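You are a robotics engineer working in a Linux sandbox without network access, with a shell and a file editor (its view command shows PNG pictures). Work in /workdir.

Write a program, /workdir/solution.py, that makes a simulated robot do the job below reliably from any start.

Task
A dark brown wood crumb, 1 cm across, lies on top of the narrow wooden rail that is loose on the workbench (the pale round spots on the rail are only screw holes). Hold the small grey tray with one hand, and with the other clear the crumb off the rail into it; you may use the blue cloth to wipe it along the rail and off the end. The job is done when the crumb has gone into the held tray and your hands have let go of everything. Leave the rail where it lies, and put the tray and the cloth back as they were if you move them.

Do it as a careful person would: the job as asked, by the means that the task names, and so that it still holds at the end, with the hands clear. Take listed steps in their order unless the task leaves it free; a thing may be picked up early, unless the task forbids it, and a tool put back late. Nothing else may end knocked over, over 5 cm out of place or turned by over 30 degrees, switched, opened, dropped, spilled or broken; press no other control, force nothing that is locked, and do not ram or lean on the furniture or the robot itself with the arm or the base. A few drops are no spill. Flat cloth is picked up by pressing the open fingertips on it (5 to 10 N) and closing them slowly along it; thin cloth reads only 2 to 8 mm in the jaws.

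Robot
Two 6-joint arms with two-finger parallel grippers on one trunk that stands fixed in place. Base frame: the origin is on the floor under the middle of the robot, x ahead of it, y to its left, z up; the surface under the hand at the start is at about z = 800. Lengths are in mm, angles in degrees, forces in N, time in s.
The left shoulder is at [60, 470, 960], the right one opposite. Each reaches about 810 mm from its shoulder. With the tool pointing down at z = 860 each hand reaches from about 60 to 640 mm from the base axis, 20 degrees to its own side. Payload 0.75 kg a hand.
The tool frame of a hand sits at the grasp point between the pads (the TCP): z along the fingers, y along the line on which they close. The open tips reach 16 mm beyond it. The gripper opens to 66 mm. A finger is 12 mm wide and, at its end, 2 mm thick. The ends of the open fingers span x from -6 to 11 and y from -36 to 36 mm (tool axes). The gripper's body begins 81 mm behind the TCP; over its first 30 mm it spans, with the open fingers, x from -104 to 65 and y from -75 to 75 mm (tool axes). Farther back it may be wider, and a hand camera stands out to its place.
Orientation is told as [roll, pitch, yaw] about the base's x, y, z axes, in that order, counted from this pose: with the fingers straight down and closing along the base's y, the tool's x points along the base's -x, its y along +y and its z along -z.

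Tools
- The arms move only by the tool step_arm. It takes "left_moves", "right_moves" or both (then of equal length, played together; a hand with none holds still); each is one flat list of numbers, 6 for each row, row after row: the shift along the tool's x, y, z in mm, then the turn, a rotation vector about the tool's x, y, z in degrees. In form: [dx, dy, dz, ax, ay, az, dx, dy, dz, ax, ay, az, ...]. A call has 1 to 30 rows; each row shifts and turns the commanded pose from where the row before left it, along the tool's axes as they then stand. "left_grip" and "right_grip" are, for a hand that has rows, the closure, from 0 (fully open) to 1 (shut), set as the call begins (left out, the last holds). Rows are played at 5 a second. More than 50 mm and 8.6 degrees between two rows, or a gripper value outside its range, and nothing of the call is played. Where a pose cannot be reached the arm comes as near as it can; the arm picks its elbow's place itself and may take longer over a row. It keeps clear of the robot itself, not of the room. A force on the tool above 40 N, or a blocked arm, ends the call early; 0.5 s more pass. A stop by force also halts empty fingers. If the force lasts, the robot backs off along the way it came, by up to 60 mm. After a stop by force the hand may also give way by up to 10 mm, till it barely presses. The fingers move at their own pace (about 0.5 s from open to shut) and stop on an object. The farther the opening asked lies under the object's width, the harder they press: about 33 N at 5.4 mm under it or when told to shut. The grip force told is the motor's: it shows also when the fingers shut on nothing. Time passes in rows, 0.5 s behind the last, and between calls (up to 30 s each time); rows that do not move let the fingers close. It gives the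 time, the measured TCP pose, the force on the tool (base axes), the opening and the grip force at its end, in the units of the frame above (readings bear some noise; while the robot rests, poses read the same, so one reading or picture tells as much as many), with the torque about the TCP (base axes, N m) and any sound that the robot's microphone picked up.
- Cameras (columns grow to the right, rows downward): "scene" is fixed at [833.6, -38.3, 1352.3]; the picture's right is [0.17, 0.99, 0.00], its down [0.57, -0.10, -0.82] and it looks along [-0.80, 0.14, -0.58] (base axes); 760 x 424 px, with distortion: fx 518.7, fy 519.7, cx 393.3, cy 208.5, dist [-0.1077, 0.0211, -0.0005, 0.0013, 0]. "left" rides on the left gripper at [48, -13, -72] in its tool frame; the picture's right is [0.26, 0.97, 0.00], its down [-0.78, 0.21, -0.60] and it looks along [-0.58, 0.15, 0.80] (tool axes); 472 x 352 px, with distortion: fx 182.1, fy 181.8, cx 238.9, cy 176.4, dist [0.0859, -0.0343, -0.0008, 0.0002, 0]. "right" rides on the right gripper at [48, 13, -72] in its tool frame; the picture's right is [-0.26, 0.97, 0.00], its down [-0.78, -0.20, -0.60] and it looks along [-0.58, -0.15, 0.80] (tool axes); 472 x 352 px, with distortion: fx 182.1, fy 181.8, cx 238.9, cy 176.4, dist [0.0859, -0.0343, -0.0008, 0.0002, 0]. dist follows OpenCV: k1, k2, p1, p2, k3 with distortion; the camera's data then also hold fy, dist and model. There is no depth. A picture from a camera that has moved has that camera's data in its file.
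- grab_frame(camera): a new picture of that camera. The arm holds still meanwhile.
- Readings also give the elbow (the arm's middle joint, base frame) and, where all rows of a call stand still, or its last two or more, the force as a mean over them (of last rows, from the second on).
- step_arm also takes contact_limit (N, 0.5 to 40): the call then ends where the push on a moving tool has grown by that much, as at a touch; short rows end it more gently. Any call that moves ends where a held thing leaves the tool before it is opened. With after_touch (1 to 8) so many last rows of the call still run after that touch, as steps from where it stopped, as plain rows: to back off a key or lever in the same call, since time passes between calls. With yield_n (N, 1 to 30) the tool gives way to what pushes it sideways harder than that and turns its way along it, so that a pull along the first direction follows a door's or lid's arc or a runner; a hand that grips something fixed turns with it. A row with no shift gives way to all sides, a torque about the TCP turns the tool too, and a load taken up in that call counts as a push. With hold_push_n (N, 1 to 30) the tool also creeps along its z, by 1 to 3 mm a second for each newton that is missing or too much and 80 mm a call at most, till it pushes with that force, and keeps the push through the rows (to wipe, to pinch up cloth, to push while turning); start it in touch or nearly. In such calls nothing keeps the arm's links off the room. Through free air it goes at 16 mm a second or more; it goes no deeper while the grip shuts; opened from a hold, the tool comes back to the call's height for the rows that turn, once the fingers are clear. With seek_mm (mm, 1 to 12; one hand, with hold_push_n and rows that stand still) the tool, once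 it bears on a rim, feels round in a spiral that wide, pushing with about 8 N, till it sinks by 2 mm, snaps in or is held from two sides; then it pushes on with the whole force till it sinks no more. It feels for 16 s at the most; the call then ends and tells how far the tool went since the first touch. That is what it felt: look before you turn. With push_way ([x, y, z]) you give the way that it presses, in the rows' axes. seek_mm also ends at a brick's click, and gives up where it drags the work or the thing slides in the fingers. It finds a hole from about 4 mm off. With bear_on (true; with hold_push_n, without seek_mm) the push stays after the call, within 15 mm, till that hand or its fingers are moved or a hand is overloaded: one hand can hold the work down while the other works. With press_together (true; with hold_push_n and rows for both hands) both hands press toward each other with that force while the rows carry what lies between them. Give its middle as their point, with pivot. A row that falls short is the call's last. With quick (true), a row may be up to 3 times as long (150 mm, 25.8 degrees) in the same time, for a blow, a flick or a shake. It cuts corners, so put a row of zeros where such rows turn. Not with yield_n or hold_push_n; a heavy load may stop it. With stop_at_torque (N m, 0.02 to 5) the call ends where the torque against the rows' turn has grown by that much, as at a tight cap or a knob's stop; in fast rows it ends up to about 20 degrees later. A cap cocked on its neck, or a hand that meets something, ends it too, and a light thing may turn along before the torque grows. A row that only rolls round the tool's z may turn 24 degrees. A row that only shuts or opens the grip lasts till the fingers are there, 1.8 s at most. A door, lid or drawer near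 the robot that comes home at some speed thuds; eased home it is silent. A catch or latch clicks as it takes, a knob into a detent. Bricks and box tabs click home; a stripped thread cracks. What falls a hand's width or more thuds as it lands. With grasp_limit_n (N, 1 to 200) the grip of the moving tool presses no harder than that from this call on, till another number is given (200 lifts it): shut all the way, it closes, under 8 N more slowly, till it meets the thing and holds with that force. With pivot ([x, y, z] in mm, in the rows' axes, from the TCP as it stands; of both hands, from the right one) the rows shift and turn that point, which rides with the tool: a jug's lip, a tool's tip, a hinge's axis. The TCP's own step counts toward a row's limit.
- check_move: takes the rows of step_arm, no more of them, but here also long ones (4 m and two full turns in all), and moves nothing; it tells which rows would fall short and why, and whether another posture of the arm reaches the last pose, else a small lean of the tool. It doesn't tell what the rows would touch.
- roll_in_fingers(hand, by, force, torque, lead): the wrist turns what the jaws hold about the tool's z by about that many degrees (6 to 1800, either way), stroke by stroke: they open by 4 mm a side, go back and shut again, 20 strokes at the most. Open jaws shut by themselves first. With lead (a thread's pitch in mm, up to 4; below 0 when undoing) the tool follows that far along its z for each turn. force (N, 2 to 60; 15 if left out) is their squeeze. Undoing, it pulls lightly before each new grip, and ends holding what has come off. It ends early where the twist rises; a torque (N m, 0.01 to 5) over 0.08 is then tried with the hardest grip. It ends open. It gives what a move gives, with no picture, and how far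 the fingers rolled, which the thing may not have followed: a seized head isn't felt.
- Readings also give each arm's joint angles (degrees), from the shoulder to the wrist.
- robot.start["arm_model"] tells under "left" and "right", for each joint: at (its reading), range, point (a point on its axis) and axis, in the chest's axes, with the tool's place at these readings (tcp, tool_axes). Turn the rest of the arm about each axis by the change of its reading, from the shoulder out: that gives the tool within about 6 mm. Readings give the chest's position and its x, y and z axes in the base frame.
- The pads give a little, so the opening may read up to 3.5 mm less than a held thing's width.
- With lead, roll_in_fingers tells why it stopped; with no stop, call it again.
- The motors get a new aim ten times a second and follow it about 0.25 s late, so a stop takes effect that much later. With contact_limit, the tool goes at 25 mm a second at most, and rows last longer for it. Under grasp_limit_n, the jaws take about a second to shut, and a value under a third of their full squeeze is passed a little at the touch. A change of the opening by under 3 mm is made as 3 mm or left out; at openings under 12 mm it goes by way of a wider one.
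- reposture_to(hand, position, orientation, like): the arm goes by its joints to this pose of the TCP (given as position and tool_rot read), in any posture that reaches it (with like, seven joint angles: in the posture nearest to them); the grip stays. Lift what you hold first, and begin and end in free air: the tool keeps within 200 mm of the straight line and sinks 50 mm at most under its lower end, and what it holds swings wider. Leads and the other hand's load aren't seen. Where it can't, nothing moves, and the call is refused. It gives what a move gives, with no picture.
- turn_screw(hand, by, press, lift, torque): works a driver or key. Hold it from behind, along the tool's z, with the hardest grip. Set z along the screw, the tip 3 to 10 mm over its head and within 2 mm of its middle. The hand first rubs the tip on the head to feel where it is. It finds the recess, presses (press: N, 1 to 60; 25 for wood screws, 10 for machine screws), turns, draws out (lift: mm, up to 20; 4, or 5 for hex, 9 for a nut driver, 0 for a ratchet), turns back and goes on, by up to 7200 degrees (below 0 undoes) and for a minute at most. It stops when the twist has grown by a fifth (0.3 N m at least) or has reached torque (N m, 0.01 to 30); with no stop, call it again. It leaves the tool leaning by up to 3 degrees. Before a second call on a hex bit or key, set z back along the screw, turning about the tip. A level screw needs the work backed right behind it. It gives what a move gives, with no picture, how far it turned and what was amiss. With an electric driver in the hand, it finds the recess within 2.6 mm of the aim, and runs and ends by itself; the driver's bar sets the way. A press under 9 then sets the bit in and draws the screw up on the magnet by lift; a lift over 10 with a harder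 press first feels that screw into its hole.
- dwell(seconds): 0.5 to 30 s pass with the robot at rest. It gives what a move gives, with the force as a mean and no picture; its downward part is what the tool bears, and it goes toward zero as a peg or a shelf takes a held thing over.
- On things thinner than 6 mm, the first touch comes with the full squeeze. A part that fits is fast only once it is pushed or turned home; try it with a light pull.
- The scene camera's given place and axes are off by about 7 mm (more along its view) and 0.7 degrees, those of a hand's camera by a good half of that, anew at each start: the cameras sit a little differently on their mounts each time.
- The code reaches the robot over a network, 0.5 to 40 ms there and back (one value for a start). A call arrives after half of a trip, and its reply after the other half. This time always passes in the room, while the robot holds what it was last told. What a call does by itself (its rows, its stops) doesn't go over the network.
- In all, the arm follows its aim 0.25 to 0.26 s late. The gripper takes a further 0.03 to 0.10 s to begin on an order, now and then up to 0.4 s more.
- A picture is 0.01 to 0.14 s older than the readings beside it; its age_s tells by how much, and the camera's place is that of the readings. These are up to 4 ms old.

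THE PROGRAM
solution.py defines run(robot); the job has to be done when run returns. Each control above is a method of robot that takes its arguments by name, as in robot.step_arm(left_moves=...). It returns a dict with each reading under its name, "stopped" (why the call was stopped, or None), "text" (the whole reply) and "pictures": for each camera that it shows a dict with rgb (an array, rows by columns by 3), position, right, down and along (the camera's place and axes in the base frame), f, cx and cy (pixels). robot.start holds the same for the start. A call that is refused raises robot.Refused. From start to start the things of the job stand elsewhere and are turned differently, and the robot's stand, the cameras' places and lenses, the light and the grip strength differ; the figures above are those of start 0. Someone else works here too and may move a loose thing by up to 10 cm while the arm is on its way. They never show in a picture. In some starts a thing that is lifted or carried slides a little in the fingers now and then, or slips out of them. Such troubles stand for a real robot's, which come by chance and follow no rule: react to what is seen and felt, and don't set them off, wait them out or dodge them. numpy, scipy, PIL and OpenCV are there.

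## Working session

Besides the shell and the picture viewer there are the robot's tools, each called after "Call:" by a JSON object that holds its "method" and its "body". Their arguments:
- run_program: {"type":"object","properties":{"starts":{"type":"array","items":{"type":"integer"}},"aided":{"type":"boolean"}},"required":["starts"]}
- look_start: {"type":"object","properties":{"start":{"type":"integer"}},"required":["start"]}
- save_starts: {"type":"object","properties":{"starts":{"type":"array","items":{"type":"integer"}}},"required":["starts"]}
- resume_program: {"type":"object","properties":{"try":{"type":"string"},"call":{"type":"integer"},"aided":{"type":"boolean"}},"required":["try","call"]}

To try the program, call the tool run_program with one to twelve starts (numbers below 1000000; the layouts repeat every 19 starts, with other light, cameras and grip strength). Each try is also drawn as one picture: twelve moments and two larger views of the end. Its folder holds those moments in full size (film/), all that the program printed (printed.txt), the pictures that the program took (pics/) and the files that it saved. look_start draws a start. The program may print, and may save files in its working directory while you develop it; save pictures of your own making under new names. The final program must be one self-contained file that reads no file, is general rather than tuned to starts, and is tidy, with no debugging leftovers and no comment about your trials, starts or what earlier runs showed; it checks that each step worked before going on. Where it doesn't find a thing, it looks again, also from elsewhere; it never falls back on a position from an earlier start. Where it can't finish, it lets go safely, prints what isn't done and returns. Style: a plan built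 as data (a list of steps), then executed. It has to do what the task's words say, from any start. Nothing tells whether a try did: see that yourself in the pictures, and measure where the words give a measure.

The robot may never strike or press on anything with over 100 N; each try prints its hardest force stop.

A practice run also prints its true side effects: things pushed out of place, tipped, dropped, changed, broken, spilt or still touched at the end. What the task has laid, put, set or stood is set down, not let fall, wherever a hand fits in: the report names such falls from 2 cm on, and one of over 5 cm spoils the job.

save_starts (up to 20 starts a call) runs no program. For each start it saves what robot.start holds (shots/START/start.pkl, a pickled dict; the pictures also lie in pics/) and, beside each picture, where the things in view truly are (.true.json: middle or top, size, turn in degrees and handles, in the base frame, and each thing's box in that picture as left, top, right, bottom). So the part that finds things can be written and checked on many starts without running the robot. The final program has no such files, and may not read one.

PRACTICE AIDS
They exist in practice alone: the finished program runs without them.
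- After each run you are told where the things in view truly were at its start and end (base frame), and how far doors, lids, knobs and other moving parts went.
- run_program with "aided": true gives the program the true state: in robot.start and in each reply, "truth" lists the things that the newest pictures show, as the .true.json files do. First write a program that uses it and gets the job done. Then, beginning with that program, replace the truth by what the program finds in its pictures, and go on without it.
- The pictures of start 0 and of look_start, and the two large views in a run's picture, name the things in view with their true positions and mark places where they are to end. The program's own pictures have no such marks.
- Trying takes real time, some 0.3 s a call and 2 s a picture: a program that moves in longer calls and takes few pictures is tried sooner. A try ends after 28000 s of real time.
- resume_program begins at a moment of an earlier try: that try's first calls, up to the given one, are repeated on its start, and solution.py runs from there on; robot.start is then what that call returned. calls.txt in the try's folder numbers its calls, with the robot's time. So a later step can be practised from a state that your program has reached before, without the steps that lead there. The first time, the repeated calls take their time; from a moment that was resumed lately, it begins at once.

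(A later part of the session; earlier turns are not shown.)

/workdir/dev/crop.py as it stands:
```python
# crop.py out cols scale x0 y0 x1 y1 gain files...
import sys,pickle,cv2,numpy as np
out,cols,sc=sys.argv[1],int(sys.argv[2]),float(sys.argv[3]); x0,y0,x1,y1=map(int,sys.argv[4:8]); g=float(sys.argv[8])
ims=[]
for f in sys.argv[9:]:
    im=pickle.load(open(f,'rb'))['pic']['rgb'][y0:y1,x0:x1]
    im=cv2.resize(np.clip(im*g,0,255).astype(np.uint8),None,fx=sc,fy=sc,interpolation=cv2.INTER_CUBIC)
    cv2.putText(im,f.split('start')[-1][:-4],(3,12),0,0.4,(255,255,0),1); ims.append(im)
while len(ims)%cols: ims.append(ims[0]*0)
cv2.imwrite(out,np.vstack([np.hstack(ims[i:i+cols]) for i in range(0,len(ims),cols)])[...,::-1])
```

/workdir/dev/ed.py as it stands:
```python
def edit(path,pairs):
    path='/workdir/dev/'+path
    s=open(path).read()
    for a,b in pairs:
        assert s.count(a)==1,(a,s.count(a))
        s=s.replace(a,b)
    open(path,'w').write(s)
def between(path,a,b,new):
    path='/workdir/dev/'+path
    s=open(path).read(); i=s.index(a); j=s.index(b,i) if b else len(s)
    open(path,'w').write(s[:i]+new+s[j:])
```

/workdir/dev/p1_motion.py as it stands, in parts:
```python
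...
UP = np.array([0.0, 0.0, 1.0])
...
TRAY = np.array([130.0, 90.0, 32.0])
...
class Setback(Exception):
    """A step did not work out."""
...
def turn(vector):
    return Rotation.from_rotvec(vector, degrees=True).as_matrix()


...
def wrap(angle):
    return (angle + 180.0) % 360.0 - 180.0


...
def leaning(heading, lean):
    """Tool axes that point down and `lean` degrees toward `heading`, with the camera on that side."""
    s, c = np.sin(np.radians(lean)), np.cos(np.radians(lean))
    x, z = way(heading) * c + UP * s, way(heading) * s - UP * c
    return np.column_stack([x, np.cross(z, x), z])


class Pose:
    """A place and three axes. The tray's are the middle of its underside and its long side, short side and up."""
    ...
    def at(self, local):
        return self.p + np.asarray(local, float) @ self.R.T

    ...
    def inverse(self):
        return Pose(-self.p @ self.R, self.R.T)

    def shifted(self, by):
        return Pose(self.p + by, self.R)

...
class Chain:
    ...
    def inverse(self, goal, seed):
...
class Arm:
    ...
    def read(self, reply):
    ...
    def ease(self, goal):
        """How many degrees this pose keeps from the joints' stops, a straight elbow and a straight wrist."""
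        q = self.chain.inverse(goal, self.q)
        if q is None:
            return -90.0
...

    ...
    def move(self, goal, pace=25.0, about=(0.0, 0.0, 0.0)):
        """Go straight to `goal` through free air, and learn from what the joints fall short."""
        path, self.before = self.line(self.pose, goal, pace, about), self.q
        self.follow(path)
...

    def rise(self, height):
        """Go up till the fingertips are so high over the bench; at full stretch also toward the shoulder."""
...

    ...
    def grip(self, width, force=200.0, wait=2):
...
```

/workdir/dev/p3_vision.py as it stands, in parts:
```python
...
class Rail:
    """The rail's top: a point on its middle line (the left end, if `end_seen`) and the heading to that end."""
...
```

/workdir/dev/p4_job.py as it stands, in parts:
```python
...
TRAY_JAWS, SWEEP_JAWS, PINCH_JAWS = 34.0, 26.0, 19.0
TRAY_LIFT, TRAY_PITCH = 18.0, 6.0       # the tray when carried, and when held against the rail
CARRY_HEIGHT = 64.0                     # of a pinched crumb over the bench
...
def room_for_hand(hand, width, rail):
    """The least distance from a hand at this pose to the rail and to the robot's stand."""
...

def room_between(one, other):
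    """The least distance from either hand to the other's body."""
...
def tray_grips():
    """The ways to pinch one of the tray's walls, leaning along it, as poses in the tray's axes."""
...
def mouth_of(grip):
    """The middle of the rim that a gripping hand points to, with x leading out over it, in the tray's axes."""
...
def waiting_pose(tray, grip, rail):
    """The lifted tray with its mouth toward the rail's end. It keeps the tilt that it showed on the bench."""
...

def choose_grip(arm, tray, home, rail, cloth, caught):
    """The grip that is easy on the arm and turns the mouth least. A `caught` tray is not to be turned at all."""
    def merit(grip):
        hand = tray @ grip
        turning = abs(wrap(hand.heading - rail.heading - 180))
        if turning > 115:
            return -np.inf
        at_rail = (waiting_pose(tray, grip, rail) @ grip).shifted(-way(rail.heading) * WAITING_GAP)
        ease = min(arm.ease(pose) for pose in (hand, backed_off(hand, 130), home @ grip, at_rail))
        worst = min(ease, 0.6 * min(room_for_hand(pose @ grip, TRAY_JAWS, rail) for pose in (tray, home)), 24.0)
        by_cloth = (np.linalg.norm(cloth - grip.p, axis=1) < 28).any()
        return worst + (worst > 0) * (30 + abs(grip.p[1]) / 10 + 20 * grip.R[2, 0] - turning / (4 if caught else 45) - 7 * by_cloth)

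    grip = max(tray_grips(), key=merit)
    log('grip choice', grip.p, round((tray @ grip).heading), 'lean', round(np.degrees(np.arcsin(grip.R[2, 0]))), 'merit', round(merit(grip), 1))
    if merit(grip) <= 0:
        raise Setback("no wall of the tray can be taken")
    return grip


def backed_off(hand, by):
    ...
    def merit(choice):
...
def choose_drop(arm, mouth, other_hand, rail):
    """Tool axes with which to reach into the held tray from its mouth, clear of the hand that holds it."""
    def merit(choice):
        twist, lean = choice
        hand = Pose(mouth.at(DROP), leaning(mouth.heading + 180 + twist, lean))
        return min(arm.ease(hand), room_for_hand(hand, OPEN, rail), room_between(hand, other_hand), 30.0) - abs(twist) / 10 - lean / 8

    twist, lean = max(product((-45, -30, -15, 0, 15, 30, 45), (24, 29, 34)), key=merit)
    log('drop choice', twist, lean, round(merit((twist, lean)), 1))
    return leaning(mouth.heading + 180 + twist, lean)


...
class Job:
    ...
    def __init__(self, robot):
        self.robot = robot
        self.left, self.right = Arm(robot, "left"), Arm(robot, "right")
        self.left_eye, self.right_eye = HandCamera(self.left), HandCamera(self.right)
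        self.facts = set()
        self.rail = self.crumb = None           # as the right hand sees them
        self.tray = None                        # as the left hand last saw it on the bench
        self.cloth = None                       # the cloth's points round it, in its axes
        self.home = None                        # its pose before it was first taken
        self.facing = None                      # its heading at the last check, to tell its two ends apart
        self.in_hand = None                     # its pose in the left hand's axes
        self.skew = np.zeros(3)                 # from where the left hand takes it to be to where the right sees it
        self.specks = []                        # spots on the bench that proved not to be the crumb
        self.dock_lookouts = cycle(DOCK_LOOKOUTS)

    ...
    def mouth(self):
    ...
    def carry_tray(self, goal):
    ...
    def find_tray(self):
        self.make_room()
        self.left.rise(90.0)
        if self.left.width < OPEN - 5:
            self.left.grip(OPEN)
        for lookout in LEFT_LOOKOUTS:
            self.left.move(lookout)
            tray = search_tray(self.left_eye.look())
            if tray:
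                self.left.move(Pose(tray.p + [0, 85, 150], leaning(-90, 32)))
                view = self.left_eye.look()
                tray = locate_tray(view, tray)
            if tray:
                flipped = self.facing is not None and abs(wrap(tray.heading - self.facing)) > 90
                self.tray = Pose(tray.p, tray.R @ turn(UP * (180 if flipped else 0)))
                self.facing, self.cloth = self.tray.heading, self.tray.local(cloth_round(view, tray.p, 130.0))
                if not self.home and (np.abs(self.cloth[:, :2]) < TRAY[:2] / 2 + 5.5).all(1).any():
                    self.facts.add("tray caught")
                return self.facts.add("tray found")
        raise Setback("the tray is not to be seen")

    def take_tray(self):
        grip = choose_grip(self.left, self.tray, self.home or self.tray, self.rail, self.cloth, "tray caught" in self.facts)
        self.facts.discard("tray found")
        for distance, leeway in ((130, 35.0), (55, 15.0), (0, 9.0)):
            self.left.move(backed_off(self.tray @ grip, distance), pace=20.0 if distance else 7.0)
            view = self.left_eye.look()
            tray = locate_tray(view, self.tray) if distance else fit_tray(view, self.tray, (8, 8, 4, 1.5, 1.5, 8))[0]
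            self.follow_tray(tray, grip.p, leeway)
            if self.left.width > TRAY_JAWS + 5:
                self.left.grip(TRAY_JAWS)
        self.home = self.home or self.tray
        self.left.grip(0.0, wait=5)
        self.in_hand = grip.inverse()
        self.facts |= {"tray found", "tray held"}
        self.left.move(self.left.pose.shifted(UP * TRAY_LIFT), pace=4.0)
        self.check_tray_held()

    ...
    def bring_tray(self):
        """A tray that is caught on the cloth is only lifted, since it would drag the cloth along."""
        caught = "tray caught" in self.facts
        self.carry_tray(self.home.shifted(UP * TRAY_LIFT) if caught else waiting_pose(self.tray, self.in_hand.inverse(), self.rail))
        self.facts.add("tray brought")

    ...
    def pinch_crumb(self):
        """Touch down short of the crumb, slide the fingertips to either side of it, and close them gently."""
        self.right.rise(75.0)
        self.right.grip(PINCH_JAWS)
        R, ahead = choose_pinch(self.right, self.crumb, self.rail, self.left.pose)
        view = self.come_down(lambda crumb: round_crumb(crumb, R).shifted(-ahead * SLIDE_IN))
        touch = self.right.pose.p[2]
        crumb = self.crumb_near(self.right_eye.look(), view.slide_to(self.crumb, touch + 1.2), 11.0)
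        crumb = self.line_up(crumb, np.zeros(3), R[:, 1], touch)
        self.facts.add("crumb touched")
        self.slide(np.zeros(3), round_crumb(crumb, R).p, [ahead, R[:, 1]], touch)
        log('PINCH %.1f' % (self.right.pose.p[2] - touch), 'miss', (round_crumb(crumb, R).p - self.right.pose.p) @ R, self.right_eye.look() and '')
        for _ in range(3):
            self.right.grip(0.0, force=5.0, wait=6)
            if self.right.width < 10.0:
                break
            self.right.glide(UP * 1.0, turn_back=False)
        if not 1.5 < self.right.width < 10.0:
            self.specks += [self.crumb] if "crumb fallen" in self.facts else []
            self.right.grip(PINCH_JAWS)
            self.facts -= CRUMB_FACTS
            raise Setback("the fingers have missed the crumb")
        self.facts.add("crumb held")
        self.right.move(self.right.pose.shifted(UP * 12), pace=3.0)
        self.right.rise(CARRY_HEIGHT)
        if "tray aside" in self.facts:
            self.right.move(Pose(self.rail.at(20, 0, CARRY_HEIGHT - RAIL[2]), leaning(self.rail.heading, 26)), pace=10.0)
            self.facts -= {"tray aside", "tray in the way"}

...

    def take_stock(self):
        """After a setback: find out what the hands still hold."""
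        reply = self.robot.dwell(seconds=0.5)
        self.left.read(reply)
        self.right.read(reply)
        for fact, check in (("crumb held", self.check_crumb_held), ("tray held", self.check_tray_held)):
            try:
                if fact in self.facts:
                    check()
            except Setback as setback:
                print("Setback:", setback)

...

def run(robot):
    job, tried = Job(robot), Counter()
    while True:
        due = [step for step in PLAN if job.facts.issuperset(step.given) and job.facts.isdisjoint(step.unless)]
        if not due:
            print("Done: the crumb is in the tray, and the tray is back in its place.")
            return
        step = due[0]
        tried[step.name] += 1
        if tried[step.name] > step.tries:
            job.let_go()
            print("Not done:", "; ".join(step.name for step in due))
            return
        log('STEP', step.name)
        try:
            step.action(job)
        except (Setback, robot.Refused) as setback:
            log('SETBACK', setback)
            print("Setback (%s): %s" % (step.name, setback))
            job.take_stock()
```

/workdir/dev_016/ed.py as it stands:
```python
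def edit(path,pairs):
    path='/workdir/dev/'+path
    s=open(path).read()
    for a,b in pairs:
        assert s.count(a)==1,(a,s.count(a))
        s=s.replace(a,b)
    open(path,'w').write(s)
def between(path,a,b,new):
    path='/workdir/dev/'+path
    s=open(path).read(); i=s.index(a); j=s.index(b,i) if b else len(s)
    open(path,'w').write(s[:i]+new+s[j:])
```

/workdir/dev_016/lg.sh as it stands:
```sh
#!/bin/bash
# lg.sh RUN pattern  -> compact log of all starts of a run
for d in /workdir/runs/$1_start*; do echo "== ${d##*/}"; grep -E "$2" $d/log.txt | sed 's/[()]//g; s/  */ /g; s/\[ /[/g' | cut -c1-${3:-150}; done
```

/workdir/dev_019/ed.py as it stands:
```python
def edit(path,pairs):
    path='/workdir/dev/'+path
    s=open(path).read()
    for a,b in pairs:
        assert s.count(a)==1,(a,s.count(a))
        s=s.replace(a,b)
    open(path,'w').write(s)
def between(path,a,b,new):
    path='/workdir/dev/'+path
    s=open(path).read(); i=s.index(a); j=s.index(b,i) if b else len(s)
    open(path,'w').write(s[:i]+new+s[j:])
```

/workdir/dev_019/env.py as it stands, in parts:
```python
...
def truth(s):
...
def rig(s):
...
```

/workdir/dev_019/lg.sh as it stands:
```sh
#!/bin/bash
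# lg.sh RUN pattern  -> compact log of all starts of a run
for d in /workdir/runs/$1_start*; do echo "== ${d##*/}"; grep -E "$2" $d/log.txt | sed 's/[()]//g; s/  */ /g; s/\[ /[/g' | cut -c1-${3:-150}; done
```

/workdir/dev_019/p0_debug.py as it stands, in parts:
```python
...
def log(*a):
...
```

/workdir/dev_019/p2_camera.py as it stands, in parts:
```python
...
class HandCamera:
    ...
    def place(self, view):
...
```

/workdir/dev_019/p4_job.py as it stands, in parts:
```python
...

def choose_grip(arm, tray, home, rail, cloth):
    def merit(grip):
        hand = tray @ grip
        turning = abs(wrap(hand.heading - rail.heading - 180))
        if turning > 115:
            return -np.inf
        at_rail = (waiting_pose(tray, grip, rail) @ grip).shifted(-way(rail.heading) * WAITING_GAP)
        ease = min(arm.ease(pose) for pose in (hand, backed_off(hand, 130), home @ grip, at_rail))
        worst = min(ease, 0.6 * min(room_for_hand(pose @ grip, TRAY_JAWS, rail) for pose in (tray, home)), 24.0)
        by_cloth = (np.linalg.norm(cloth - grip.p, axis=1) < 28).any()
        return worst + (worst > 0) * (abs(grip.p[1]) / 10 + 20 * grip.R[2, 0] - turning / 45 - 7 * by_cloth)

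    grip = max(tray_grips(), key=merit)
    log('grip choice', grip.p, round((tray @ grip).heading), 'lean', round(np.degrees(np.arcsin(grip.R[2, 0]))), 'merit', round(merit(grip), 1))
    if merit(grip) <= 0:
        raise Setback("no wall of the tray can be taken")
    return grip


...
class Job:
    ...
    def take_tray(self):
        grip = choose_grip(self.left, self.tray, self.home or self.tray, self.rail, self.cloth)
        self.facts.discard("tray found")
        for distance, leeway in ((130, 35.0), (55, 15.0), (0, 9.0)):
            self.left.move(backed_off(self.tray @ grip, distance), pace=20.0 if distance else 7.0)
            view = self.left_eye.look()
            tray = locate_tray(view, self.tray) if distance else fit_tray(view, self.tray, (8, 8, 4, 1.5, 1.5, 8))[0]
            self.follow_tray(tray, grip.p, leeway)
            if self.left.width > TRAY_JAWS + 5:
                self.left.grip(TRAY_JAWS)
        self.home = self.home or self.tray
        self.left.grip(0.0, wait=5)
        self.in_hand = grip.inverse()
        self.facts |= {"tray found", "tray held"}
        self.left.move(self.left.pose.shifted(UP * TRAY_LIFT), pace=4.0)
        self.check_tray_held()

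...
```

```bash
cd /workdir; dev/lg.sh 022 'choice' 150; python3 - <<'E'
exec(open('/workdir/dev/env.py').read())
for s in (17,15):
    cams=rig(s); L=cams['left'].arm; Rr=cams['right'].arm
    T=truth(s); t=T['screw tray']; tray=Pose(np.array(t['centre'])-UP*16,turn(UP*t['yaw']))
    rail=Rail(np.array([420,-30,838.]),90,True)
    L.q=L.chain.inverse(Pose(tray.p+[0,85,150],leaning(-90,32)),L.q)
    q=Rr.q
    for h in (0,-45,-90,-135,180,135,90): q=Rr.chain.inverse(Pose([400,-160,1020],leaning(h,10)),q) if False else q
    Rr.q=Rr.chain.inverse(Pose([420,-80,864],leaning(90,8)),np.array([48,40,64,0,76,139.]))
    for g in tray_grips():
        hand=tray@g
        if abs(wrap(hand.heading+90))>115: continue
        print(s,g.p,round(hand.heading),'lean',round(np.degrees(np.arcsin(g.R[2,0]))),'ease %.0f %.0f'%(L.ease(hand),L.ease(backed_off(hand,130))),'room %.0f'%room_for_hand(hand,TRAY_JAWS,rail))
        best=[]
        for h in (75,90,105,120,135,150):
            for lean in (18,26,34):
                for x in (-30,-15,0,15,30):
                  for y in (-12,0,12):
                    p=Pose(tray.at([x,y,28]),leaning(h,lean))
                    best.append((round(min(Rr.ease(p),room_between(p,hand.shifted(UP*18))/2)),h,lean,x,y,round(Rr.ease(p)),round(room_between(p,hand.shifted(UP*18)))))
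        print('    ',sorted(best)[::-1][:3])
E
```

```text
== 022_start15
grip choice [26. -43.5 10. ] -97 lean 34 merit 67.3
drop choice 0 29 22.4
== 022_start17
grip choice [26. -43.5 10. ] -163 lean 27 merit 49.6
drop choice 45 24 -20.8
drop choice 45 24 -20.4
drop choice 45 24 -20.7
drop choice 45 24 -20.9
drop choice 45 24 -21.4
drop choice 45 24 -21.4
drop choice 45 24 -21.3
drop choice 45 24 -22.0
== 022_start34
grip choice [26. -43.5 10. ] -98 lean 34 merit 67.2
drop choice 0 29 21.9
pinch choice 25 10 1 22.8 -61.01307754928833, 76.94513829932995
pinch choice 25 10 1 22.8 -66.42142104157958, 74.7656227772708
pinch choice 60 10 1 23.6 -91.70093063899749, 145.959895237246
drop choice 0 29 21.7
== 022_start36
grip choice [26. -43.5 10. ] -162 lean 27 merit 49.7
drop choice 45 24 -19.8
drop choice 45 24 -18.9
drop choice 45 24 -18.8
drop choice 45 24 -18.8
drop choice 45 24 -18.8
drop choice 45 24 -18.8
drop choice 45 24 -18.7
drop choice 45 24 -18.6
17 [63.5 10.  10. ] -66 lean 34 ease 6 22 room 56
     [(14, 90, 34, -30, -12, 24, 28), (13, 105, 34, -30, -12, 23, 25), (12, 75, 34, -30, -12, 12, 29)]
17 [63.5 10.  10. ] -66 lean 27 ease 9 28 room 58
     [(9, 75, 34, -30, -12, 12, 18), (8, 90, 34, -30, -12, 24, 15), (6, 105, 34, -30, -12, 23, 11)]
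17 [-26.   43.5  10. ] 24 lean 34 ease -131 -125 room -33
     [(-5, 135, 34, -30, -12, 7, -11), (-6, 120, 34, 15, -12, 0, -11), (-6, 120, 34, 0, -12, 9, -11)]
17 [-26.   43.5  10. ] 24 lean 27 ease -123 -117 room -16
     [(-6, 135, 34, -30, -12, 7, -13), (-6, 120, 34, 15, -12, 0, -11), (-7, 120, 34, 0, -12, 9, -13)]
17 [26.  43.5 10. ] -156 lean 34 ease 37 30 room 120
     [(10, 75, 34, -30, -12, 12, 21), (6, 75, 34, -15, -12, 14, 11), (6, 75, 34, -30, 0, 10, 11)]
17 [26.  43.5 10. ] -156 lean 27 ease 40 36 room 109
     [(6, 75, 34, -30, -12, 12, 12), (1, 75, 34, -15, -12, 14, 2), (1, 75, 34, -30, 0, 10, 3)]
17 [-63.5  10.   10. ] -66 lean 34 ease -8 11 room -33
     [(10, 120, 34, -15, -12, 14, 20), (9, 120, 34, 0, -12, 9, 21), (9, 120, 34, -30, -12, 17, 18)]
17 [-63.5  10.   10. ] -66 lean 27 ease -0 9 room -16
     [(4, 120, 34, 0, -12, 9, 7), (3, 120, 34, -15, -12, 14, 6), (2, 120, 34, -30, -12, 17, 4)]
17 [ 26.  -43.5  10. ] -156 lean 34 ease 24 21 room 101
     [(0, 75, 34, -30, 12, 8, -1), (0, 75, 34, -30, 0, 10, -1), (0, 75, 34, -30, -12, 12, -1)]
17 [ 26.  -43.5  10. ] -156 lean 27 ease 28 27 room 101
     [(-4, 75, 34, -30, 12, 8, -8), (-4, 75, 34, -30, 0, 10, -8), (-4, 75, 34, -30, -12, 12, -8)]
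17 [-26.  -43.5  10. ] 24 lean 34 ease -122 -118 room -33
     [(-12, 75, 18, -30, 0, 4, -24), (-13, 120, 34, 15, -12, 0, -26), (-13, 75, 26, -30, 12, 4, -26)]
17 [-26.  -43.5  10. ] 24 lean 27 ease -115 -112 room -16
     [(-10, 75, 18, -30, 0, 4, -20), (-10, 75, 18, -30, -12, 5, -20), (-12, 90, 18, -30, 0, 16, -25)]
15 [63.5 10.  10. ] 168 lean 34 ease 13 -90 room 10
     [(-11, 135, 34, 30, 0, -4, -22), (-12, 120, 18, 30, 12, -9, -25), (-13, 135, 26, 30, -12, -12, -26)]
15 [63.5 10.  10. ] 168 lean 27 ease 19 -90 room 13
     [(-9, 120, 18, 30, 12, -9, -19), (-11, 135, 34, 30, 0, -4, -22), (-11, 120, 18, 30, 0, 0, -23)]
15 [ 63.5 -10.   10. ] -12 lean 34 ease -105 -97 room -33
     [(-8, 135, 34, 30, 0, -4, -17), (-9, 120, 34, 30, 12, 13, -19), (-9, 120, 34, 15, 12, 8, -19)]
15 [ 63.5 -10.   10. ] -12 lean 27 ease -90 -84 room -16
     [(-10, 135, 34, 30, 0, -4, -21), (-11, 120, 34, 30, 12, 13, -22), (-11, 120, 34, 15, 12, 8, -22)]
15 [-26.   43.5  10. ] -102 lean 34 ease 32 50 room 122
     [(21, 90, 34, 30, 12, 25, 41), (21, 90, 34, 30, 0, 25, 41), (21, 90, 34, 30, -12, 25, 41)]
15 [-26.   43.5  10. ] -102 lean 27 ease 31 50 room 121
     [(18, 75, 34, 30, 12, 18, 40), (16, 75, 34, 30, 0, 16, 41), (14, 75, 34, 30, -12, 14, 41)]
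15 [-63.5 -10.   10. ] -12 lean 34 ease -116 -91 room -17
     [(13, 120, 34, 30, 12, 13, 29), (13, 105, 34, 30, 12, 20, 27), (12, 90, 34, 30, 12, 25, 23)]
15 [-63.5 -10.   10. ] -12 lean 27 ease -90 -74 room -13
     [(10, 120, 34, 30, 12, 13, 20), (10, 105, 34, 30, 12, 20, 21), (10, 90, 34, 30, 12, 25, 20)]
15 [-63.5  10.   10. ] 168 lean 34 ease 27 5 room 129
     [(10, 75, 34, 30, 0, 16, 19), (10, 75, 34, 30, -12, 14, 20), (9, 75, 34, 30, 12, 18, 19)]
15 [-63.5  10.   10. ] 168 lean 27 ease 32 17 room 129
     [(10, 75, 34, 30, -12, 14, 19), (9, 75, 34, 30, 12, 18, 18), (9, 75, 34, 30, 0, 16, 19)]
15 [-26.  -43.5  10. ] -102 lean 34 ease 25 45 room 42
     [(25, 90, 34, 30, 12, 25, 51), (24, 90, 34, 30, 0, 25, 49), (23, 90, 34, 30, -12, 25, 46)]
15 [-26.  -43.5  10. ] -102 lean 27 ease 23 45 room 45
     [(19, 90, 34, 30, 12, 25, 38), (18, 90, 34, 30, 0, 25, 35), (18, 75, 34, 30, 12, 18, 39)]
```

```bash
cd /workdir; sed 's/[()]//g; s/  */ /g; s/\[ /[/g' runs/022_start34/log.txt | awk '/STEP set the crumb/{f=1} f' | grep -vE '^(glide|move|rail|held fit|in hand|locate|inside|search)' | cut -c1-170 | sed -n 1,48p
```

```text
STEP set the crumb in the tray
drop choice 0 29 21.9
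STOP right stopped in row 10 right hand: the held thing left the tool; the commanded pose is now the measured one
SETBACK the right hand was stopped on its way
LOOK 15 left tray [330, 135, 839] -101 2 chip [342, 34, 802] 108 96
STEP find the crumb
grip right 66.0 -> 65.6
LOOK 16 right tray [330, 135, 839] -101 2 chip [342, 34, 802] 108 96
LOOK 17 left tray [330, 135, 839] -101 2 chip [342, 34, 802] 108 96
spots [0.08, [258.2, 4.7], 0.08, [86.4, 7.2], 0.07, [169.8, -14.3]] [1.12, [339.4, 27.6, 802.5], 0.11, [434.1, -25. , 802.5], 0.1, [437.4, -47.4, 802.5]]
STEP move the tray out of the way
LOOK 18 left tray [326, 220, 836] -102 1 chip [342, 34, 802] 108 96
STEP pick up the fallen crumb
grip right 19.0 -> 19.2
pinch choice 25 10 1 22.8 -61.01307754928833, 76.94513829932995
LOOK 19 right tray [326, 221, 837] -102 1 chip [342, 34, 802] 108 95
spots [0.05, [199.2, 3.3], 0.04, [173.8, 7.8]] [0.99, [341.5, 33.1, 802.5], 0.15, [230.5, 47.1, 802.5], 0.09, [233.4, -6.7, 802.5]]
LOOK 20 right tray [326, 221, 837] -102 1 chip [270, 61, 802] 123 96
near []
SETBACK the crumb has moved
LOOK 21 left tray [325, 221, 837] -102 1 chip [270, 61, 802] 123 96
STEP pick up the fallen crumb
grip right 19.0 -> 19.2
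pinch choice 25 10 1 22.8 -66.42142104157958, 74.7656227772708
LOOK 22 right tray [325, 221, 837] -102 1 chip [270, 61, 802] 123 96
spots [0.03, [185. , 2.8], 0.03, [199.5, 3. ]] [1.3, [269.5, 56.2, 802.5], 0.24, [231.5, 50.7, 802.5], 0.21, [415.5, 101. , 802.5]]
SETBACK the crumb has moved
LOOK 23 left tray [325, 221, 837] -102 1 chip [270, 61, 802] 123 96
STEP pick up the fallen crumb
grip right 19.0 -> 19.2
pinch choice 60 10 1 23.6 -91.70093063899749, 145.959895237246
LOOK 24 right tray [325, 221, 838] -102 1 chip [270, 61, 802] 123 96
spots [0.17, [52.2, 13.3], 0.13, [32. , -4.5], 0.1, [53.9, -9. ]] [0.89, [269.5, 58.4, 802.5], 0.31, [217.9, -53.1, 802.5], 0.21, [207.8, -44. , 802.5]]
LOOK 25 right tray [325, 221, 838] -102 1 chip [270, 61, 802] 123 96
near [0.87, [0. , 0.4, 0. ]]
LOOK 26 right tray [325, 221, 839] -102 1 chip [270, 61, 802] 123 96
near [0.92, [0.4, 0.1, 0. ]]
slide [-0.7 -1.3 0. ] 0.0
slide [-0.3 -0.5 0. ] 0.4
slide [-16. 7.9 0. ] 0.4
slide [-2.7 2.4 0. ] 0.4
slide [-0.6 1.4 0. ] 0.2
slide [-0.7 1.4 0. ] 0.1
slide [-1.3 0.8 0. ] 0.1
LOOK 27 right tray [325, 221, 839] -102 1 chip [270, 61, 802] 123 96
PINCH 0.2 miss [1.1 -0.1 1.7] 
grip right 0.0 -> 4.4
STEP bring the tray to the rail
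```

```bash
cd /workdir; python3 - <<'E'
exec(open('dev/ed.py').read())
edit('p4_job.py',[
("def choose_grip(arm, tray, home, rail, cloth, caught):\n    \"\"\"The grip that is easy on the arm and turns the mouth least. A `caught` tray is not to be turned at all.\"\"\"\n","def choose_grip(arm, tray, home, rail, cloth):\n"),
("- turning / (4 if caught else 45) -","- turning / 45 -"),
("worst + (worst > 0) * (30 + abs(grip.p[1]) / 10","worst + (worst > 0) * (abs(grip.p[1]) / 10"),
("self.rail, self.cloth, \"tray caught\" in self.facts)","self.rail, self.cloth)"),
('''def choose_grip(''','''def tethered_pose(tray, grip, rail, catch):
    """The lifted tray, turned toward the rail about the point `catch` of its wall, which stays in its place."""
    R = turn(UP * np.clip(wrap(rail.heading + 180 - (tray @ mouth_of(grip)).heading), -42.0, 42.0)) @ tray.R
    return Pose(tray.at(catch) - R @ catch + UP * TRAY_LIFT, R)


def choose_grip('''),
('''                if not self.home and (np.abs(self.cloth[:, :2]) < TRAY[:2] / 2 + 5.5).all(1).any():
                    self.facts.add("tray caught")
''','''                touching = self.cloth[(np.abs(self.cloth[:, :2]) < TRAY[:2] / 2 + 5.5).all(1)]
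                if len(touching) and not self.home:
                    self.catch = touching.mean(0)
                    self.facts.add("tray caught")
'''),
('''        self.home = None  ''','''        self.catch = None                       # the point of its wall that the cloth hangs on, if any
        self.home = None  '''),
('''        """A tray that is caught on the cloth is only lifted, since it would drag the cloth along."""
        caught = "tray caught" in self.facts
        self.carry_tray(self.home.shifted(UP * TRAY_LIFT) if caught else waiting_pose(self.tray, self.in_hand.inverse(), self.rail))
''','''        """A tray that is caught on the cloth stays over its place, since it would drag the cloth along."""
        if "tray caught" in self.facts:
            self.carry_tray(tethered_pose(self.home, self.in_hand.inverse(), self.rail, self.catch))
        else:
            self.carry_tray(waiting_pose(self.tray, self.in_hand.inverse(), self.rail))
'''),
('''    return leaning(mouth.heading + 180 + twist, lean)
''','''    return leaning(mouth.heading + 180 + twist, lean) if merit((twist, lean)) > -12.0 else None
'''),
('''        self.right.rise(CARRY_HEIGHT)
        self.right.move(Pose(np.r_[mouth''','''        if R is None:
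            self.facts -= {"tray caught", "tray brought"}
            raise Setback("the right hand does not get into the tray")
        self.right.rise(CARRY_HEIGHT)
        self.right.move(Pose(np.r_[mouth'''),
('''            print("Not done:", "; ".join(step.name for step in due))
''','''            print("Not done: could not %s." % step.name, *[lack for fact, lack in GOALS.items() if fact not in job.facts])
'''),
('''

def run(robot):''','''GOALS = {"crumb in tray": "The crumb is not in the tray.", "tray back": "The tray is not known to be back in its place."}


def run(robot):'''),
('''    def take_stock(self):
        """After a setback: find out what the hands still hold."""''','''    def take_stock(self):
        """After a setback: find out what the hands still hold."""'''),
('''                if fact in self.facts:
                    check()
''','''                if fact in self.facts and "tray slid" not in self.facts:
                    check()
'''),
])
E
./build.sh
```

```text
1351 solution.py
```

Call:
{"method": "run_program", "body": {"starts": [17,36,55,53], "aided": true}}

```text
start 17: the program ran to its end; ended at 273 s after 264 calls; force stops 0; side effects: bung chip on the floor; picture: runs/023_start17/film.png
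truly, at the start (base frame, mm): screw tray middle [323.0, 132.0, 816.0], turned 24.0 degrees; bung chip middle [420.0, -80.0, 840.0], turned 90.0 degrees; aft toe rail middle [420.0, -350.0, 819.0], turned 90.0 degrees; flat pry bar middle [625.0, -181.0, 812.0], turned 90.0 degrees; microfibre cloth middle [449.0, 350.0, 803.0], its own corners [[636.0, 206.0, 804.0], [593.0, 527.0, 803.0], [272.0, 489.0, 804.0], [316.0, 172.0, 807.0]], 100% lying open; toe rail screw middle [688.0, 12.0, 807.0], turned 90.0 degrees; battery pack middle [530.0, -440.0, 822.0], turned 180.0 degrees
truly, at the end (base frame, mm): screw tray middle [317.0, 142.0, 818.0], turned 27.0 degrees; aft toe rail middle [420.0, -349.0, 819.0], turned 90.0 degrees; spare pack release button middle [473.0, -440.0, 825.0], slid to -0.0 (shut 0.0, open 4.0); battery pack middle [530.0, -440.0, 822.0], turned 180.0 degrees; flat pry bar middle [625.0, -181.0, 812.0], turned 90.0 degrees; microfibre cloth middle [443.0, 343.0, 804.0], its own corners [[622.0, 199.0, 805.0], [585.0, 521.0, 803.0], [266.0, 469.0, 804.0], [327.0, 191.0, 819.0]], 97% lying open; forward toe rail middle [688.0, -402.0, 819.0], turned 90.0 degrees; toe rail screw middle [688.0, 12.0, 807.0], turned 90.0 degrees; battery charger middle [560.0, -585.0, 824.0], turned 90.0 degrees; toe rail screw middle [688.0, 243.0, 807.0], turned 90.0 degrees; long screwdriver middle [745.0, -31.0, 813.0], turned -92.0 degrees; sanding block middle [755.0, 260.0, 815.0], turned 92.0 degrees
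truly, parts that move: spare pack release button slides from 0 (shut) to 4 (open) mm: -0 at the start, -0 to -0 on the way, -0 at the end
Setback (pick the crumb off the rail): the right hand was stopped on its way
Setback: the crumb has slipped out of the fingers
Setback (pick the crumb off the rail): the crumb is not where it was seen
Setback (pick the crumb off the rail): the crumb is not where it was seen
Setback (pick up the fallen crumb): the crumb is not where it was seen
Setback (find the crumb): the crumb is not to be seen
Setback (pick the crumb off the rail): the crumb is not where it was seen
Setback (pick the crumb off the rail): the crumb is not where it was seen
Setback (find the crumb): the crumb is not to be seen
Setback (find the crumb): the crumb is not to be seen
Setback (find the crumb): the crumb is not to be seen
Setback (find the crumb): the crumb is not to be seen
Not done: could not find the rail. The crumb is not in the tray.

start 36: the program ran to its end; ended at 102 s after 79 calls; force stops 0; side effects: none; picture: runs/023_start36/film.png
truly, at the start (base frame, mm): screw tray middle [323.0, 132.0, 816.0], turned 24.0 degrees; microfibre cloth middle [449.0, 350.0, 803.0], its own corners [[636.0, 206.0, 804.0], [593.0, 527.0, 803.0], [272.0, 489.0, 804.0], [316.0, 172.0, 807.0]], 100% lying open; aft toe rail middle [420.0, -350.0, 819.0], turned 90.0 degrees; toe rail screw middle [688.0, 243.0, 807.0], turned 90.0 degrees; flat pry bar middle [625.0, -181.0, 812.0], turned 90.0 degrees; sanding block middle [755.0, 260.0, 815.0], turned 92.0 degrees; toe rail screw middle [688.0, 473.0, 807.0], turned 90.0 degrees
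truly, at the end (base frame, mm): screw tray middle [324.0, 131.0, 818.0], turned 26.0 degrees; bung chip middle [299.0, 120.0, 808.0], turned 36.0 degrees; aft toe rail middle [420.0, -349.0, 819.0], turned 90.0 degrees; microfibre cloth middle [445.0, 343.0, 803.0], its own corners [[627.0, 201.0, 805.0], [585.0, 523.0, 803.0], [266.0, 469.0, 804.0], [333.0, 180.0, 819.0]], 98% lying open; flat pry bar middle [625.0, -181.0, 812.0], turned 90.0 degrees; spare pack release button middle [473.0, -440.0, 825.0], slid to -0.0 (shut 0.0, open 4.0); battery pack middle [530.0, -440.0, 822.0], turned 180.0 degrees; forward toe rail middle [688.0, -402.0, 819.0], turned 90.0 degrees; toe rail screw middle [688.0, 12.0, 807.0], turned 90.0 degrees; toe rail screw middle [688.0, 243.0, 807.0], turned 90.0 degrees; battery charger middle [560.0, -585.0, 824.0], turned 90.0 degrees; long screwdriver middle [745.0, -31.0, 813.0], turned -92.0 degrees
truly, parts that move: spare pack release button slides from 0 (shut) to 4 (open) mm: -0 at the start, -0 to -0 on the way, -0 at the end
Done: the crumb is in the tray, and the tray is back in its place.

start 55: the program ran to its end; ended at 322 s after 294 calls; force stops 0; side effects: none; picture: runs/023_start55/film.png
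truly, at the start (base frame, mm): screw tray middle [323.0, 132.0, 816.0], turned 24.0 degrees; bung chip middle [420.0, -80.0, 840.0], turned 90.0 degrees; flat pry bar middle [625.0, -181.0, 812.0], turned 90.0 degrees; aft toe rail middle [420.0, -350.0, 819.0], turned 90.0 degrees; microfibre cloth middle [449.0, 351.0, 803.0], its own corners [[636.0, 206.0, 804.0], [593.0, 527.0, 803.0], [272.0, 489.0, 804.0], [316.0, 172.0, 807.0]], 100% lying open; toe rail screw middle [688.0, 12.0, 807.0], turned 90.0 degrees
truly, at the end (base frame, mm): screw tray middle [324.0, 131.0, 816.0], turned 25.0 degrees; bung chip middle [393.0, -44.0, 802.0], turned 134.0 degrees; aft toe rail middle [420.0, -349.0, 819.0], turned 90.0 degrees; flat pry bar middle [625.0, -181.0, 812.0], turned 90.0 degrees; microfibre cloth middle [445.0, 342.0, 803.0], its own corners [[625.0, 201.0, 805.0], [584.0, 522.0, 803.0], [266.0, 469.0, 804.0], [320.0, 173.0, 807.0]], 98% lying open; forward toe rail middle [688.0, -402.0, 819.0], turned 90.0 degrees
truly, parts that move: spare pack release button slides from 0 (shut) to 4 (open) mm: -0 at the start, -0 to -0 on the way, -0 at the end
Setback (set the crumb in the tray): the right hand was stopped on its way
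Setback: the crumb has slipped out of the fingers
Setback (pick up the fallen crumb): the crumb has moved
Setback (pick up the fallen crumb): the crumb has moved
Setback (set the crumb in the tray): the right hand was stopped on its way
Setback: the crumb has slipped out of the fingers
Setback (pick up the fallen crumb): the crumb has moved
Setback (pick up the fallen crumb): the crumb is not where it was seen
Setback (find the crumb): the crumb is not to be seen
Setback (pick up the fallen crumb): the crumb has moved
Setback (pick up the fallen crumb): the crumb is not where it was seen
Setback (find the crumb): the crumb is not to be seen
Setback (pick up the fallen crumb): the crumb has moved
Setback (pick up the fallen crumb): the crumb is not where it was seen
Setback (find the crumb): the crumb is not to be seen
Setback (pick up the fallen crumb): the crumb has moved
Not done: could not pick up the fallen crumb. The crumb is not in the tray.

start 53: the program ran to its end; ended at 93 s after 83 calls; force stops 0; side effects: none; picture: runs/023_start53/film.png
truly, at the start (base frame, mm): screw tray middle [328.0, 136.0, 816.0], turned -102.0 degrees; bung chip middle [420.0, -80.0, 840.0], turned 90.0 degrees; aft toe rail middle [420.0, -350.0, 819.0], turned 90.0 degrees; flat pry bar middle [625.0, -181.0, 812.0], turned 90.0 degrees; microfibre cloth middle [449.0, 350.0, 803.0], its own corners [[637.0, 206.0, 804.0], [593.0, 527.0, 803.0], [272.0, 488.0, 804.0], [318.0, 170.0, 807.0]], 100% lying open; toe rail screw middle [688.0, 12.0, 807.0], turned 90.0 degrees
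truly, at the end (base frame, mm): screw tray middle [329.0, 136.0, 816.0], turned -101.0 degrees; bung chip middle [318.0, 152.0, 807.0], turned 178.0 degrees; aft toe rail middle [420.0, -349.0, 819.0], turned 90.0 degrees; microfibre cloth middle [449.0, 349.0, 803.0], its own corners [[635.0, 205.0, 805.0], [591.0, 526.0, 803.0], [271.0, 484.0, 804.0], [321.0, 169.0, 807.0]], 100% lying open; flat pry bar middle [625.0, -181.0, 812.0], turned 90.0 degrees; spare pack release button middle [473.0, -440.0, 825.0], slid to -0.0 (shut 0.0, open 4.0); battery pack middle [530.0, -440.0, 822.0], turned -180.0 degrees; forward toe rail middle [688.0, -402.0, 819.0], turned 90.0 degrees; toe rail screw middle [688.0, 243.0, 807.0], turned 90.0 degrees; battery charger middle [560.0, -585.0, 824.0], turned 90.0 degrees
truly, parts that move: spare pack release button slides from 0 (shut) to 4 (open) mm: -0 at the start, -0 to -0 on the way, -0 at the end
Setback (set the crumb in the tray): the right hand was stopped on its way
Setback: the crumb has slipped out of the fingers
Done: the crumb is in the tray, and the tray is back in its place.
```

```bash
cd /workdir; for r in 022_start34 023_start17 023_start55 023_start53 023_start36 022_start15 022_start17 022_start36; do echo "== $r"; sed 's/[()]//g; s/  */ /g; s/\[ /[/g' runs/$r/log.txt | grep -A7 '^PINCH' | grep -E "PINCH|grip|STOP|move right|LOOK" | sed 's/ q \[.*//; s/; the commanded.*//' | cut -c1-120; done; grep -B2 -A2 "left the tool" runs/023_start17/calls.txt | cut -c1-200
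```

```text
== 022_start34
PINCH -0.3 miss [0.6 -0.2 1.1] 
grip right 0.0 -> 4.4
move right [422.6 -84. 850.2] err [-1.4 -0.6 0.1]
move right [421.2 -84.6 864. ] err [-0.9 0.1 -0.6]
STOP right stopped in row 10 right hand: the held thing left the tool
PINCH 0.2 miss [1.1 -0.1 1.7] 
grip right 0.0 -> 4.4
move right [272.5 58.7 812.3] err [-0.7 -1.5 -0.9]
move right [271.8 57.2 864. ] err [-0.5 -0.4 0.1]
move right [418.8 -50.6 864. ] err [0.3 4.1 2.8]
== 023_start17
PINCH 0.3 miss [-0.2 -0.3 1.6] 
grip right 0.0 -> 4.6
move right [420.3 -80.6 851.5] err [-1.3 0.6 -0.7]
STOP right stopped in row 3 right hand: the held thing left the tool
LOOK 15 left tray [376, 128, 837] 69 2 chip [299, -103, 3] 90 92
== 023_start55
PINCH 0.3 miss [0.1 0.8 1.6] 
grip right 0.0 -> 4.7
move right [419.4 -79.7 851.4] err [-0.8 -0.8 0.9]
move right [418.5 -80.6 864. ] err [-0.1 0.1 0.2]
STOP right stopped in row 9 right hand: the held thing left the tool
PINCH -0.0 miss [-0.4 -1. 1.2] 
grip right 0.0 -> 5.2
move right [389.8 50.3 814.9] err [-0.3 -2.5 -5.2]
move right [389.5 47.8 864. ] err [0.1 0.2 1.2]
STOP right stopped in row 8 right hand: the held thing left the tool
== 023_start53
PINCH -0.0 miss [0.3 -0.6 1.3] 
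grip right 0.0 -> 4.4
move right [421.8 -81.7 850.1] err [-1. -0.6 0. ]
move right [420.9 -82.3 864. ] err [-1. -0.7 -1.6]
move right [348.2 45.3 872. ] err [2.8 0.9 -0.4]
LOOK 15 right tray [339, 137, 838] -93 2 chip [352, 49, 876] 86 21
== 023_start36
PINCH 0.1 miss [0.4 -0.3 1.5] 
grip right 0.0 -> 4.6
move right [421.4 -82.4 851.6] err [-0.8 -0.6 -0.5]
move right [420.6 -83. 864. ] err [-1.1 -0.5 -0.7]
move right [331.4 60.1 872. ] err [2. -0.2 0.5]
LOOK 15 right tray [376, 126, 839] 67 2 chip [335, 62, 874] 74 21
== 022_start15
PINCH 0.2 miss [0.5 -0.8 1.5] 
grip right 0.0 -> 4.6
move right [422.8 -83.9 850.1] err [-1.8 -1.6 -1.4]
move right [421. -85.4 864. ] err [-0.3 0.2 -0.2]
move right [327.6 45.9 872. ] err [0.4 -1. 3.7]
LOOK 15 right tray [332, 138, 839] -101 3 chip [329, 49, 880] 78 21
== 022_start17
PINCH 0.2 miss [0.2 -0.6 1.5] 
grip right 0.0 -> 4.6
move right [421.7 -80.5 851.3] err [-0.8 -1. -1.3]
move right [420.9 -81.5 864. ] err [-0.3 -0. -0.6]
LOOK 15 left tray [326, 133, 840] 24 1 chip [422, -77, 865] 88 3
== 022_start36
PINCH 0.2 miss [0.1 -0.9 1.5] 
grip right 0.0 -> 4.6
move right [421.6 -81.5 851.6] err [-0.2 -0.2 0.1]
move right [421.4 -81.7 864. ] err [-0.6 -0.8 -0.6]
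LOOK 15 left tray [325, 133, 837] 25 1 chip [422, -80, 865] 90 3
```

```bash
cd /workdir; python3 - <<'E'
import glob,re
import numpy as np
for d in sorted(glob.glob('runs/01[4-9]_start*'))+sorted(glob.glob('runs/02[23]_start*')):
    L=open(d+'/log.txt').read().split('\n'); out=[]; last=None; n=0
    for l in L:
        if l.startswith('STEP take hold'): last=None
        m=re.match(r'in hand (\w+) width (\S+) \[(.*)\] lean (\S+)',l)
        if m:
            v=np.array([float(x) for x in m[3].split()]+[float(m[4])]); n+=1
            if last is not None and (abs(v[2]-last[2])>2.0 or abs(v[3]-last[3])>2): out.append('%d:%+.0fmm%+.0fd'%(n,v[2]-last[2],v[3]-last[3]))
            last=v
    stops=sum('left the tool' in l and 'left hand' in l for l in L), sum('left the tool' in l and 'right hand' in l for l in L)
    print(d[5:],n,stops,' '.join(out))
E
```

```text
014_start1 8 (0, 0) 
014_start10 26 (0, 0) 2:+2mm+0d 17:+3mm+1d
014_start11 9 (0, 0) 
014_start13 10 (0, 0) 
014_start8 8 (0, 0) 3:+0mm-5d
014_start9 20 (0, 0) 2:+4mm+1d 5:+4mm+1d 20:+11mm+1d
015_start0 11 (0, 0) 2:+14mm-0d 11:+5mm+1d
015_start10 7 (0, 0) 7:+3mm+0d
015_start12 8 (0, 0) 3:-0mm-4d 8:+1mm+6d
015_start13 8 (0, 0) 
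015_start14 8 (0, 0) 8:+2mm+0d
015_start2 8 (0, 0) 2:+3mm+4d 8:+4mm+3d
015_start3 25 (0, 0) 2:+16mm+0d 7:+2mm+2d 10:+3mm+2d 18:+3mm+2d 25:+2mm+1d
015_start4 22 (0, 0) 
015_start7 8 (0, 0) 
015_start9 8 (0, 0) 
016_start15 8 (0, 0) 3:-2mm-5d
016_start16 8 (0, 0) 8:+2mm+2d
016_start17 8 (0, 0) 2:+5mm+0d
016_start18 8 (0, 0) 
016_start3 35 (0, 0) 3:-4mm-1d
016_start4 8 (0, 0) 
017_start15 8 (0, 0) 
017_start17 0 (0, 0) 
017_start3 8 (0, 0) 3:-4mm-1d
018_start15 0 (0, 0) 
018_start17 0 (0, 0) 
019_start15 8 (0, 0) 3:-2mm-5d 8:+2mm+0d
019_start17 13 (0, 0) 
022_start15 5 (0, 0) 
022_start17 11 (0, 0) 
022_start34 11 (0, 1) 
022_start36 11 (0, 0) 
023_start17 36 (0, 1) 
023_start36 5 (0, 0) 
023_start53 6 (0, 1) 
023_start55 29 (0, 2) 
```

```bash
cd /workdir; sed 's/[()]//g; s/  */ /g; s/\[ /[/g' runs/023_start55/log.txt | awk '/STEP set the crumb/{f++} f>=2' | grep -vE '^(glide|move|rail|held fit|in hand|locate|inside|search|LOOK.*left|grip)' | cut -c1-190 | sed -n 1,28p;  sed 's/[()]//g; s/  */ /g; s/\[ /[/g' runs/023_start55/log.txt | awk '/STEP set the crumb/{f++} f==1' | grep -E '^(LOOK.*right|near|SETB)' | cut -c1-110 | head -12
```

```text
STEP set the crumb in the tray
drop choice 15 34 11.4
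STOP right stopped in row 8 right hand: the held thing left the tool; the commanded pose is now the measured one
SETBACK the right hand was stopped on its way
STEP find the crumb
LOOK 28 right tray [377, 128, 837] 67 1 chip [393, -44, 802] 134 96
spots [0.08, [201. , 7.6], 0.07, [258.6, 4.5], 0.07, [98. , -5.3]] [0.87, [393.1, -40.6, 802.5], 0.16, [389.8, 73. , 802.5], 0.13, [416.7, -11.7, 802.5]]
STEP pick up the fallen crumb
pinch choice 90 -6 -1 21.8 16.009669522621742, 28.01905419692529
LOOK 30 right tray [377, 128, 837] 67 1 chip [393, -44, 802] 134 96
spots [] [0.54, [391.3, -42.9, 802.5], 0.18, [387.1, 73.1, 802.5], 0.15, [374.2, 80. , 802.5]]
LOOK 31 right tray [377, 128, 837] 67 1 chip [393, -44, 802] 134 96
near [0.6, [-0.8, -0.8, 0. ]]
LOOK 32 right tray [377, 128, 837] 67 1 chip [393, -44, 802] 134 96
near []
SETBACK the crumb has moved
STEP pick up the fallen crumb
pinch choice 90 -6 -1 21.8 18.37849606955769, 29.794317933496636
LOOK 34 right tray [377, 128, 837] 67 1 chip [393, -44, 802] 134 96
spots [0.04, [34.7, -2.5]] [0.42, [391.2, -43. , 802.5], 0.2, [401.1, -133.3, 802.5], 0.18, [385.7, 75.4, 802.5]]
SETBACK the crumb is not where it was seen
STEP find the crumb
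LOOK 36 right tray [377, 128, 837] 67 1 chip [393, -44, 802] 134 96
spots [0.09, [258.7, 5.3], 0.08, [232.3, 5.8], 0.07, [4.6, 6.9]] [0.92, [393.1, -40.9, 802.5], 0.16, [371.5, 76.9, 802.5], 0.14, [401.3, 79.6, 802.5]]
LOOK 38 right tray [377, 128, 837] 67 1 chip [393, -44, 802] 134 96
spots [0.07, [97.9, -3.8], 0.07, [120.8, -11. ], 0.07, [88.2, 10.2]] [0.89, [394.3, -41.1, 802.5], 0.1, [413.5, -3. , 802.5], 0.08, [430.4, -3.5, 802.5]]
LOOK 39 right tray [377, 128, 837] 67 1 chip [393, -44, 802] 134 96
spots [0.07, [160.1, -13.9], 0.07, [326.3, 3.3], 0.07, [98.7, -4.7]] [1.39, [395.8, -41.1, 802.5], 0.12, [506.6, -129.8, 802.5], 0.09, [437.1, -310.1, 802.5]]
SETBACK the right hand was stopped on its way
LOOK 16 right tray [377, 127, 837] 67 1 chip [398, -36, 802] 72 0
LOOK 18 right tray [377, 127, 837] 67 1 chip [398, -36, 802] 72 0
LOOK 19 right tray [377, 127, 837] 67 1 chip [390, 48, 802] 73 0
near []
SETBACK the crumb has moved
LOOK 21 right tray [377, 127, 837] 67 1 chip [390, 48, 802] 73 0
SETBACK the crumb has moved
LOOK 23 right tray [377, 127, 837] 67 1 chip [390, 48, 802] 73 0
LOOK 24 right tray [377, 127, 837] 67 1 chip [390, 48, 802] 73 0
near [0.89, [-0.2, -0.7, 0. ]]
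LOOK 25 right tray [377, 127, 837] 67 1 chip [390, 48, 802] 73 0
```

```bash
cd /workdir/runs; python3 ../dev/crop.py /tmp/a.png 3 1 0 0 472 352 1.5 023_start55/v0{28,30,31,32,34,18}_right.pkl
```

```text
(no output)
```

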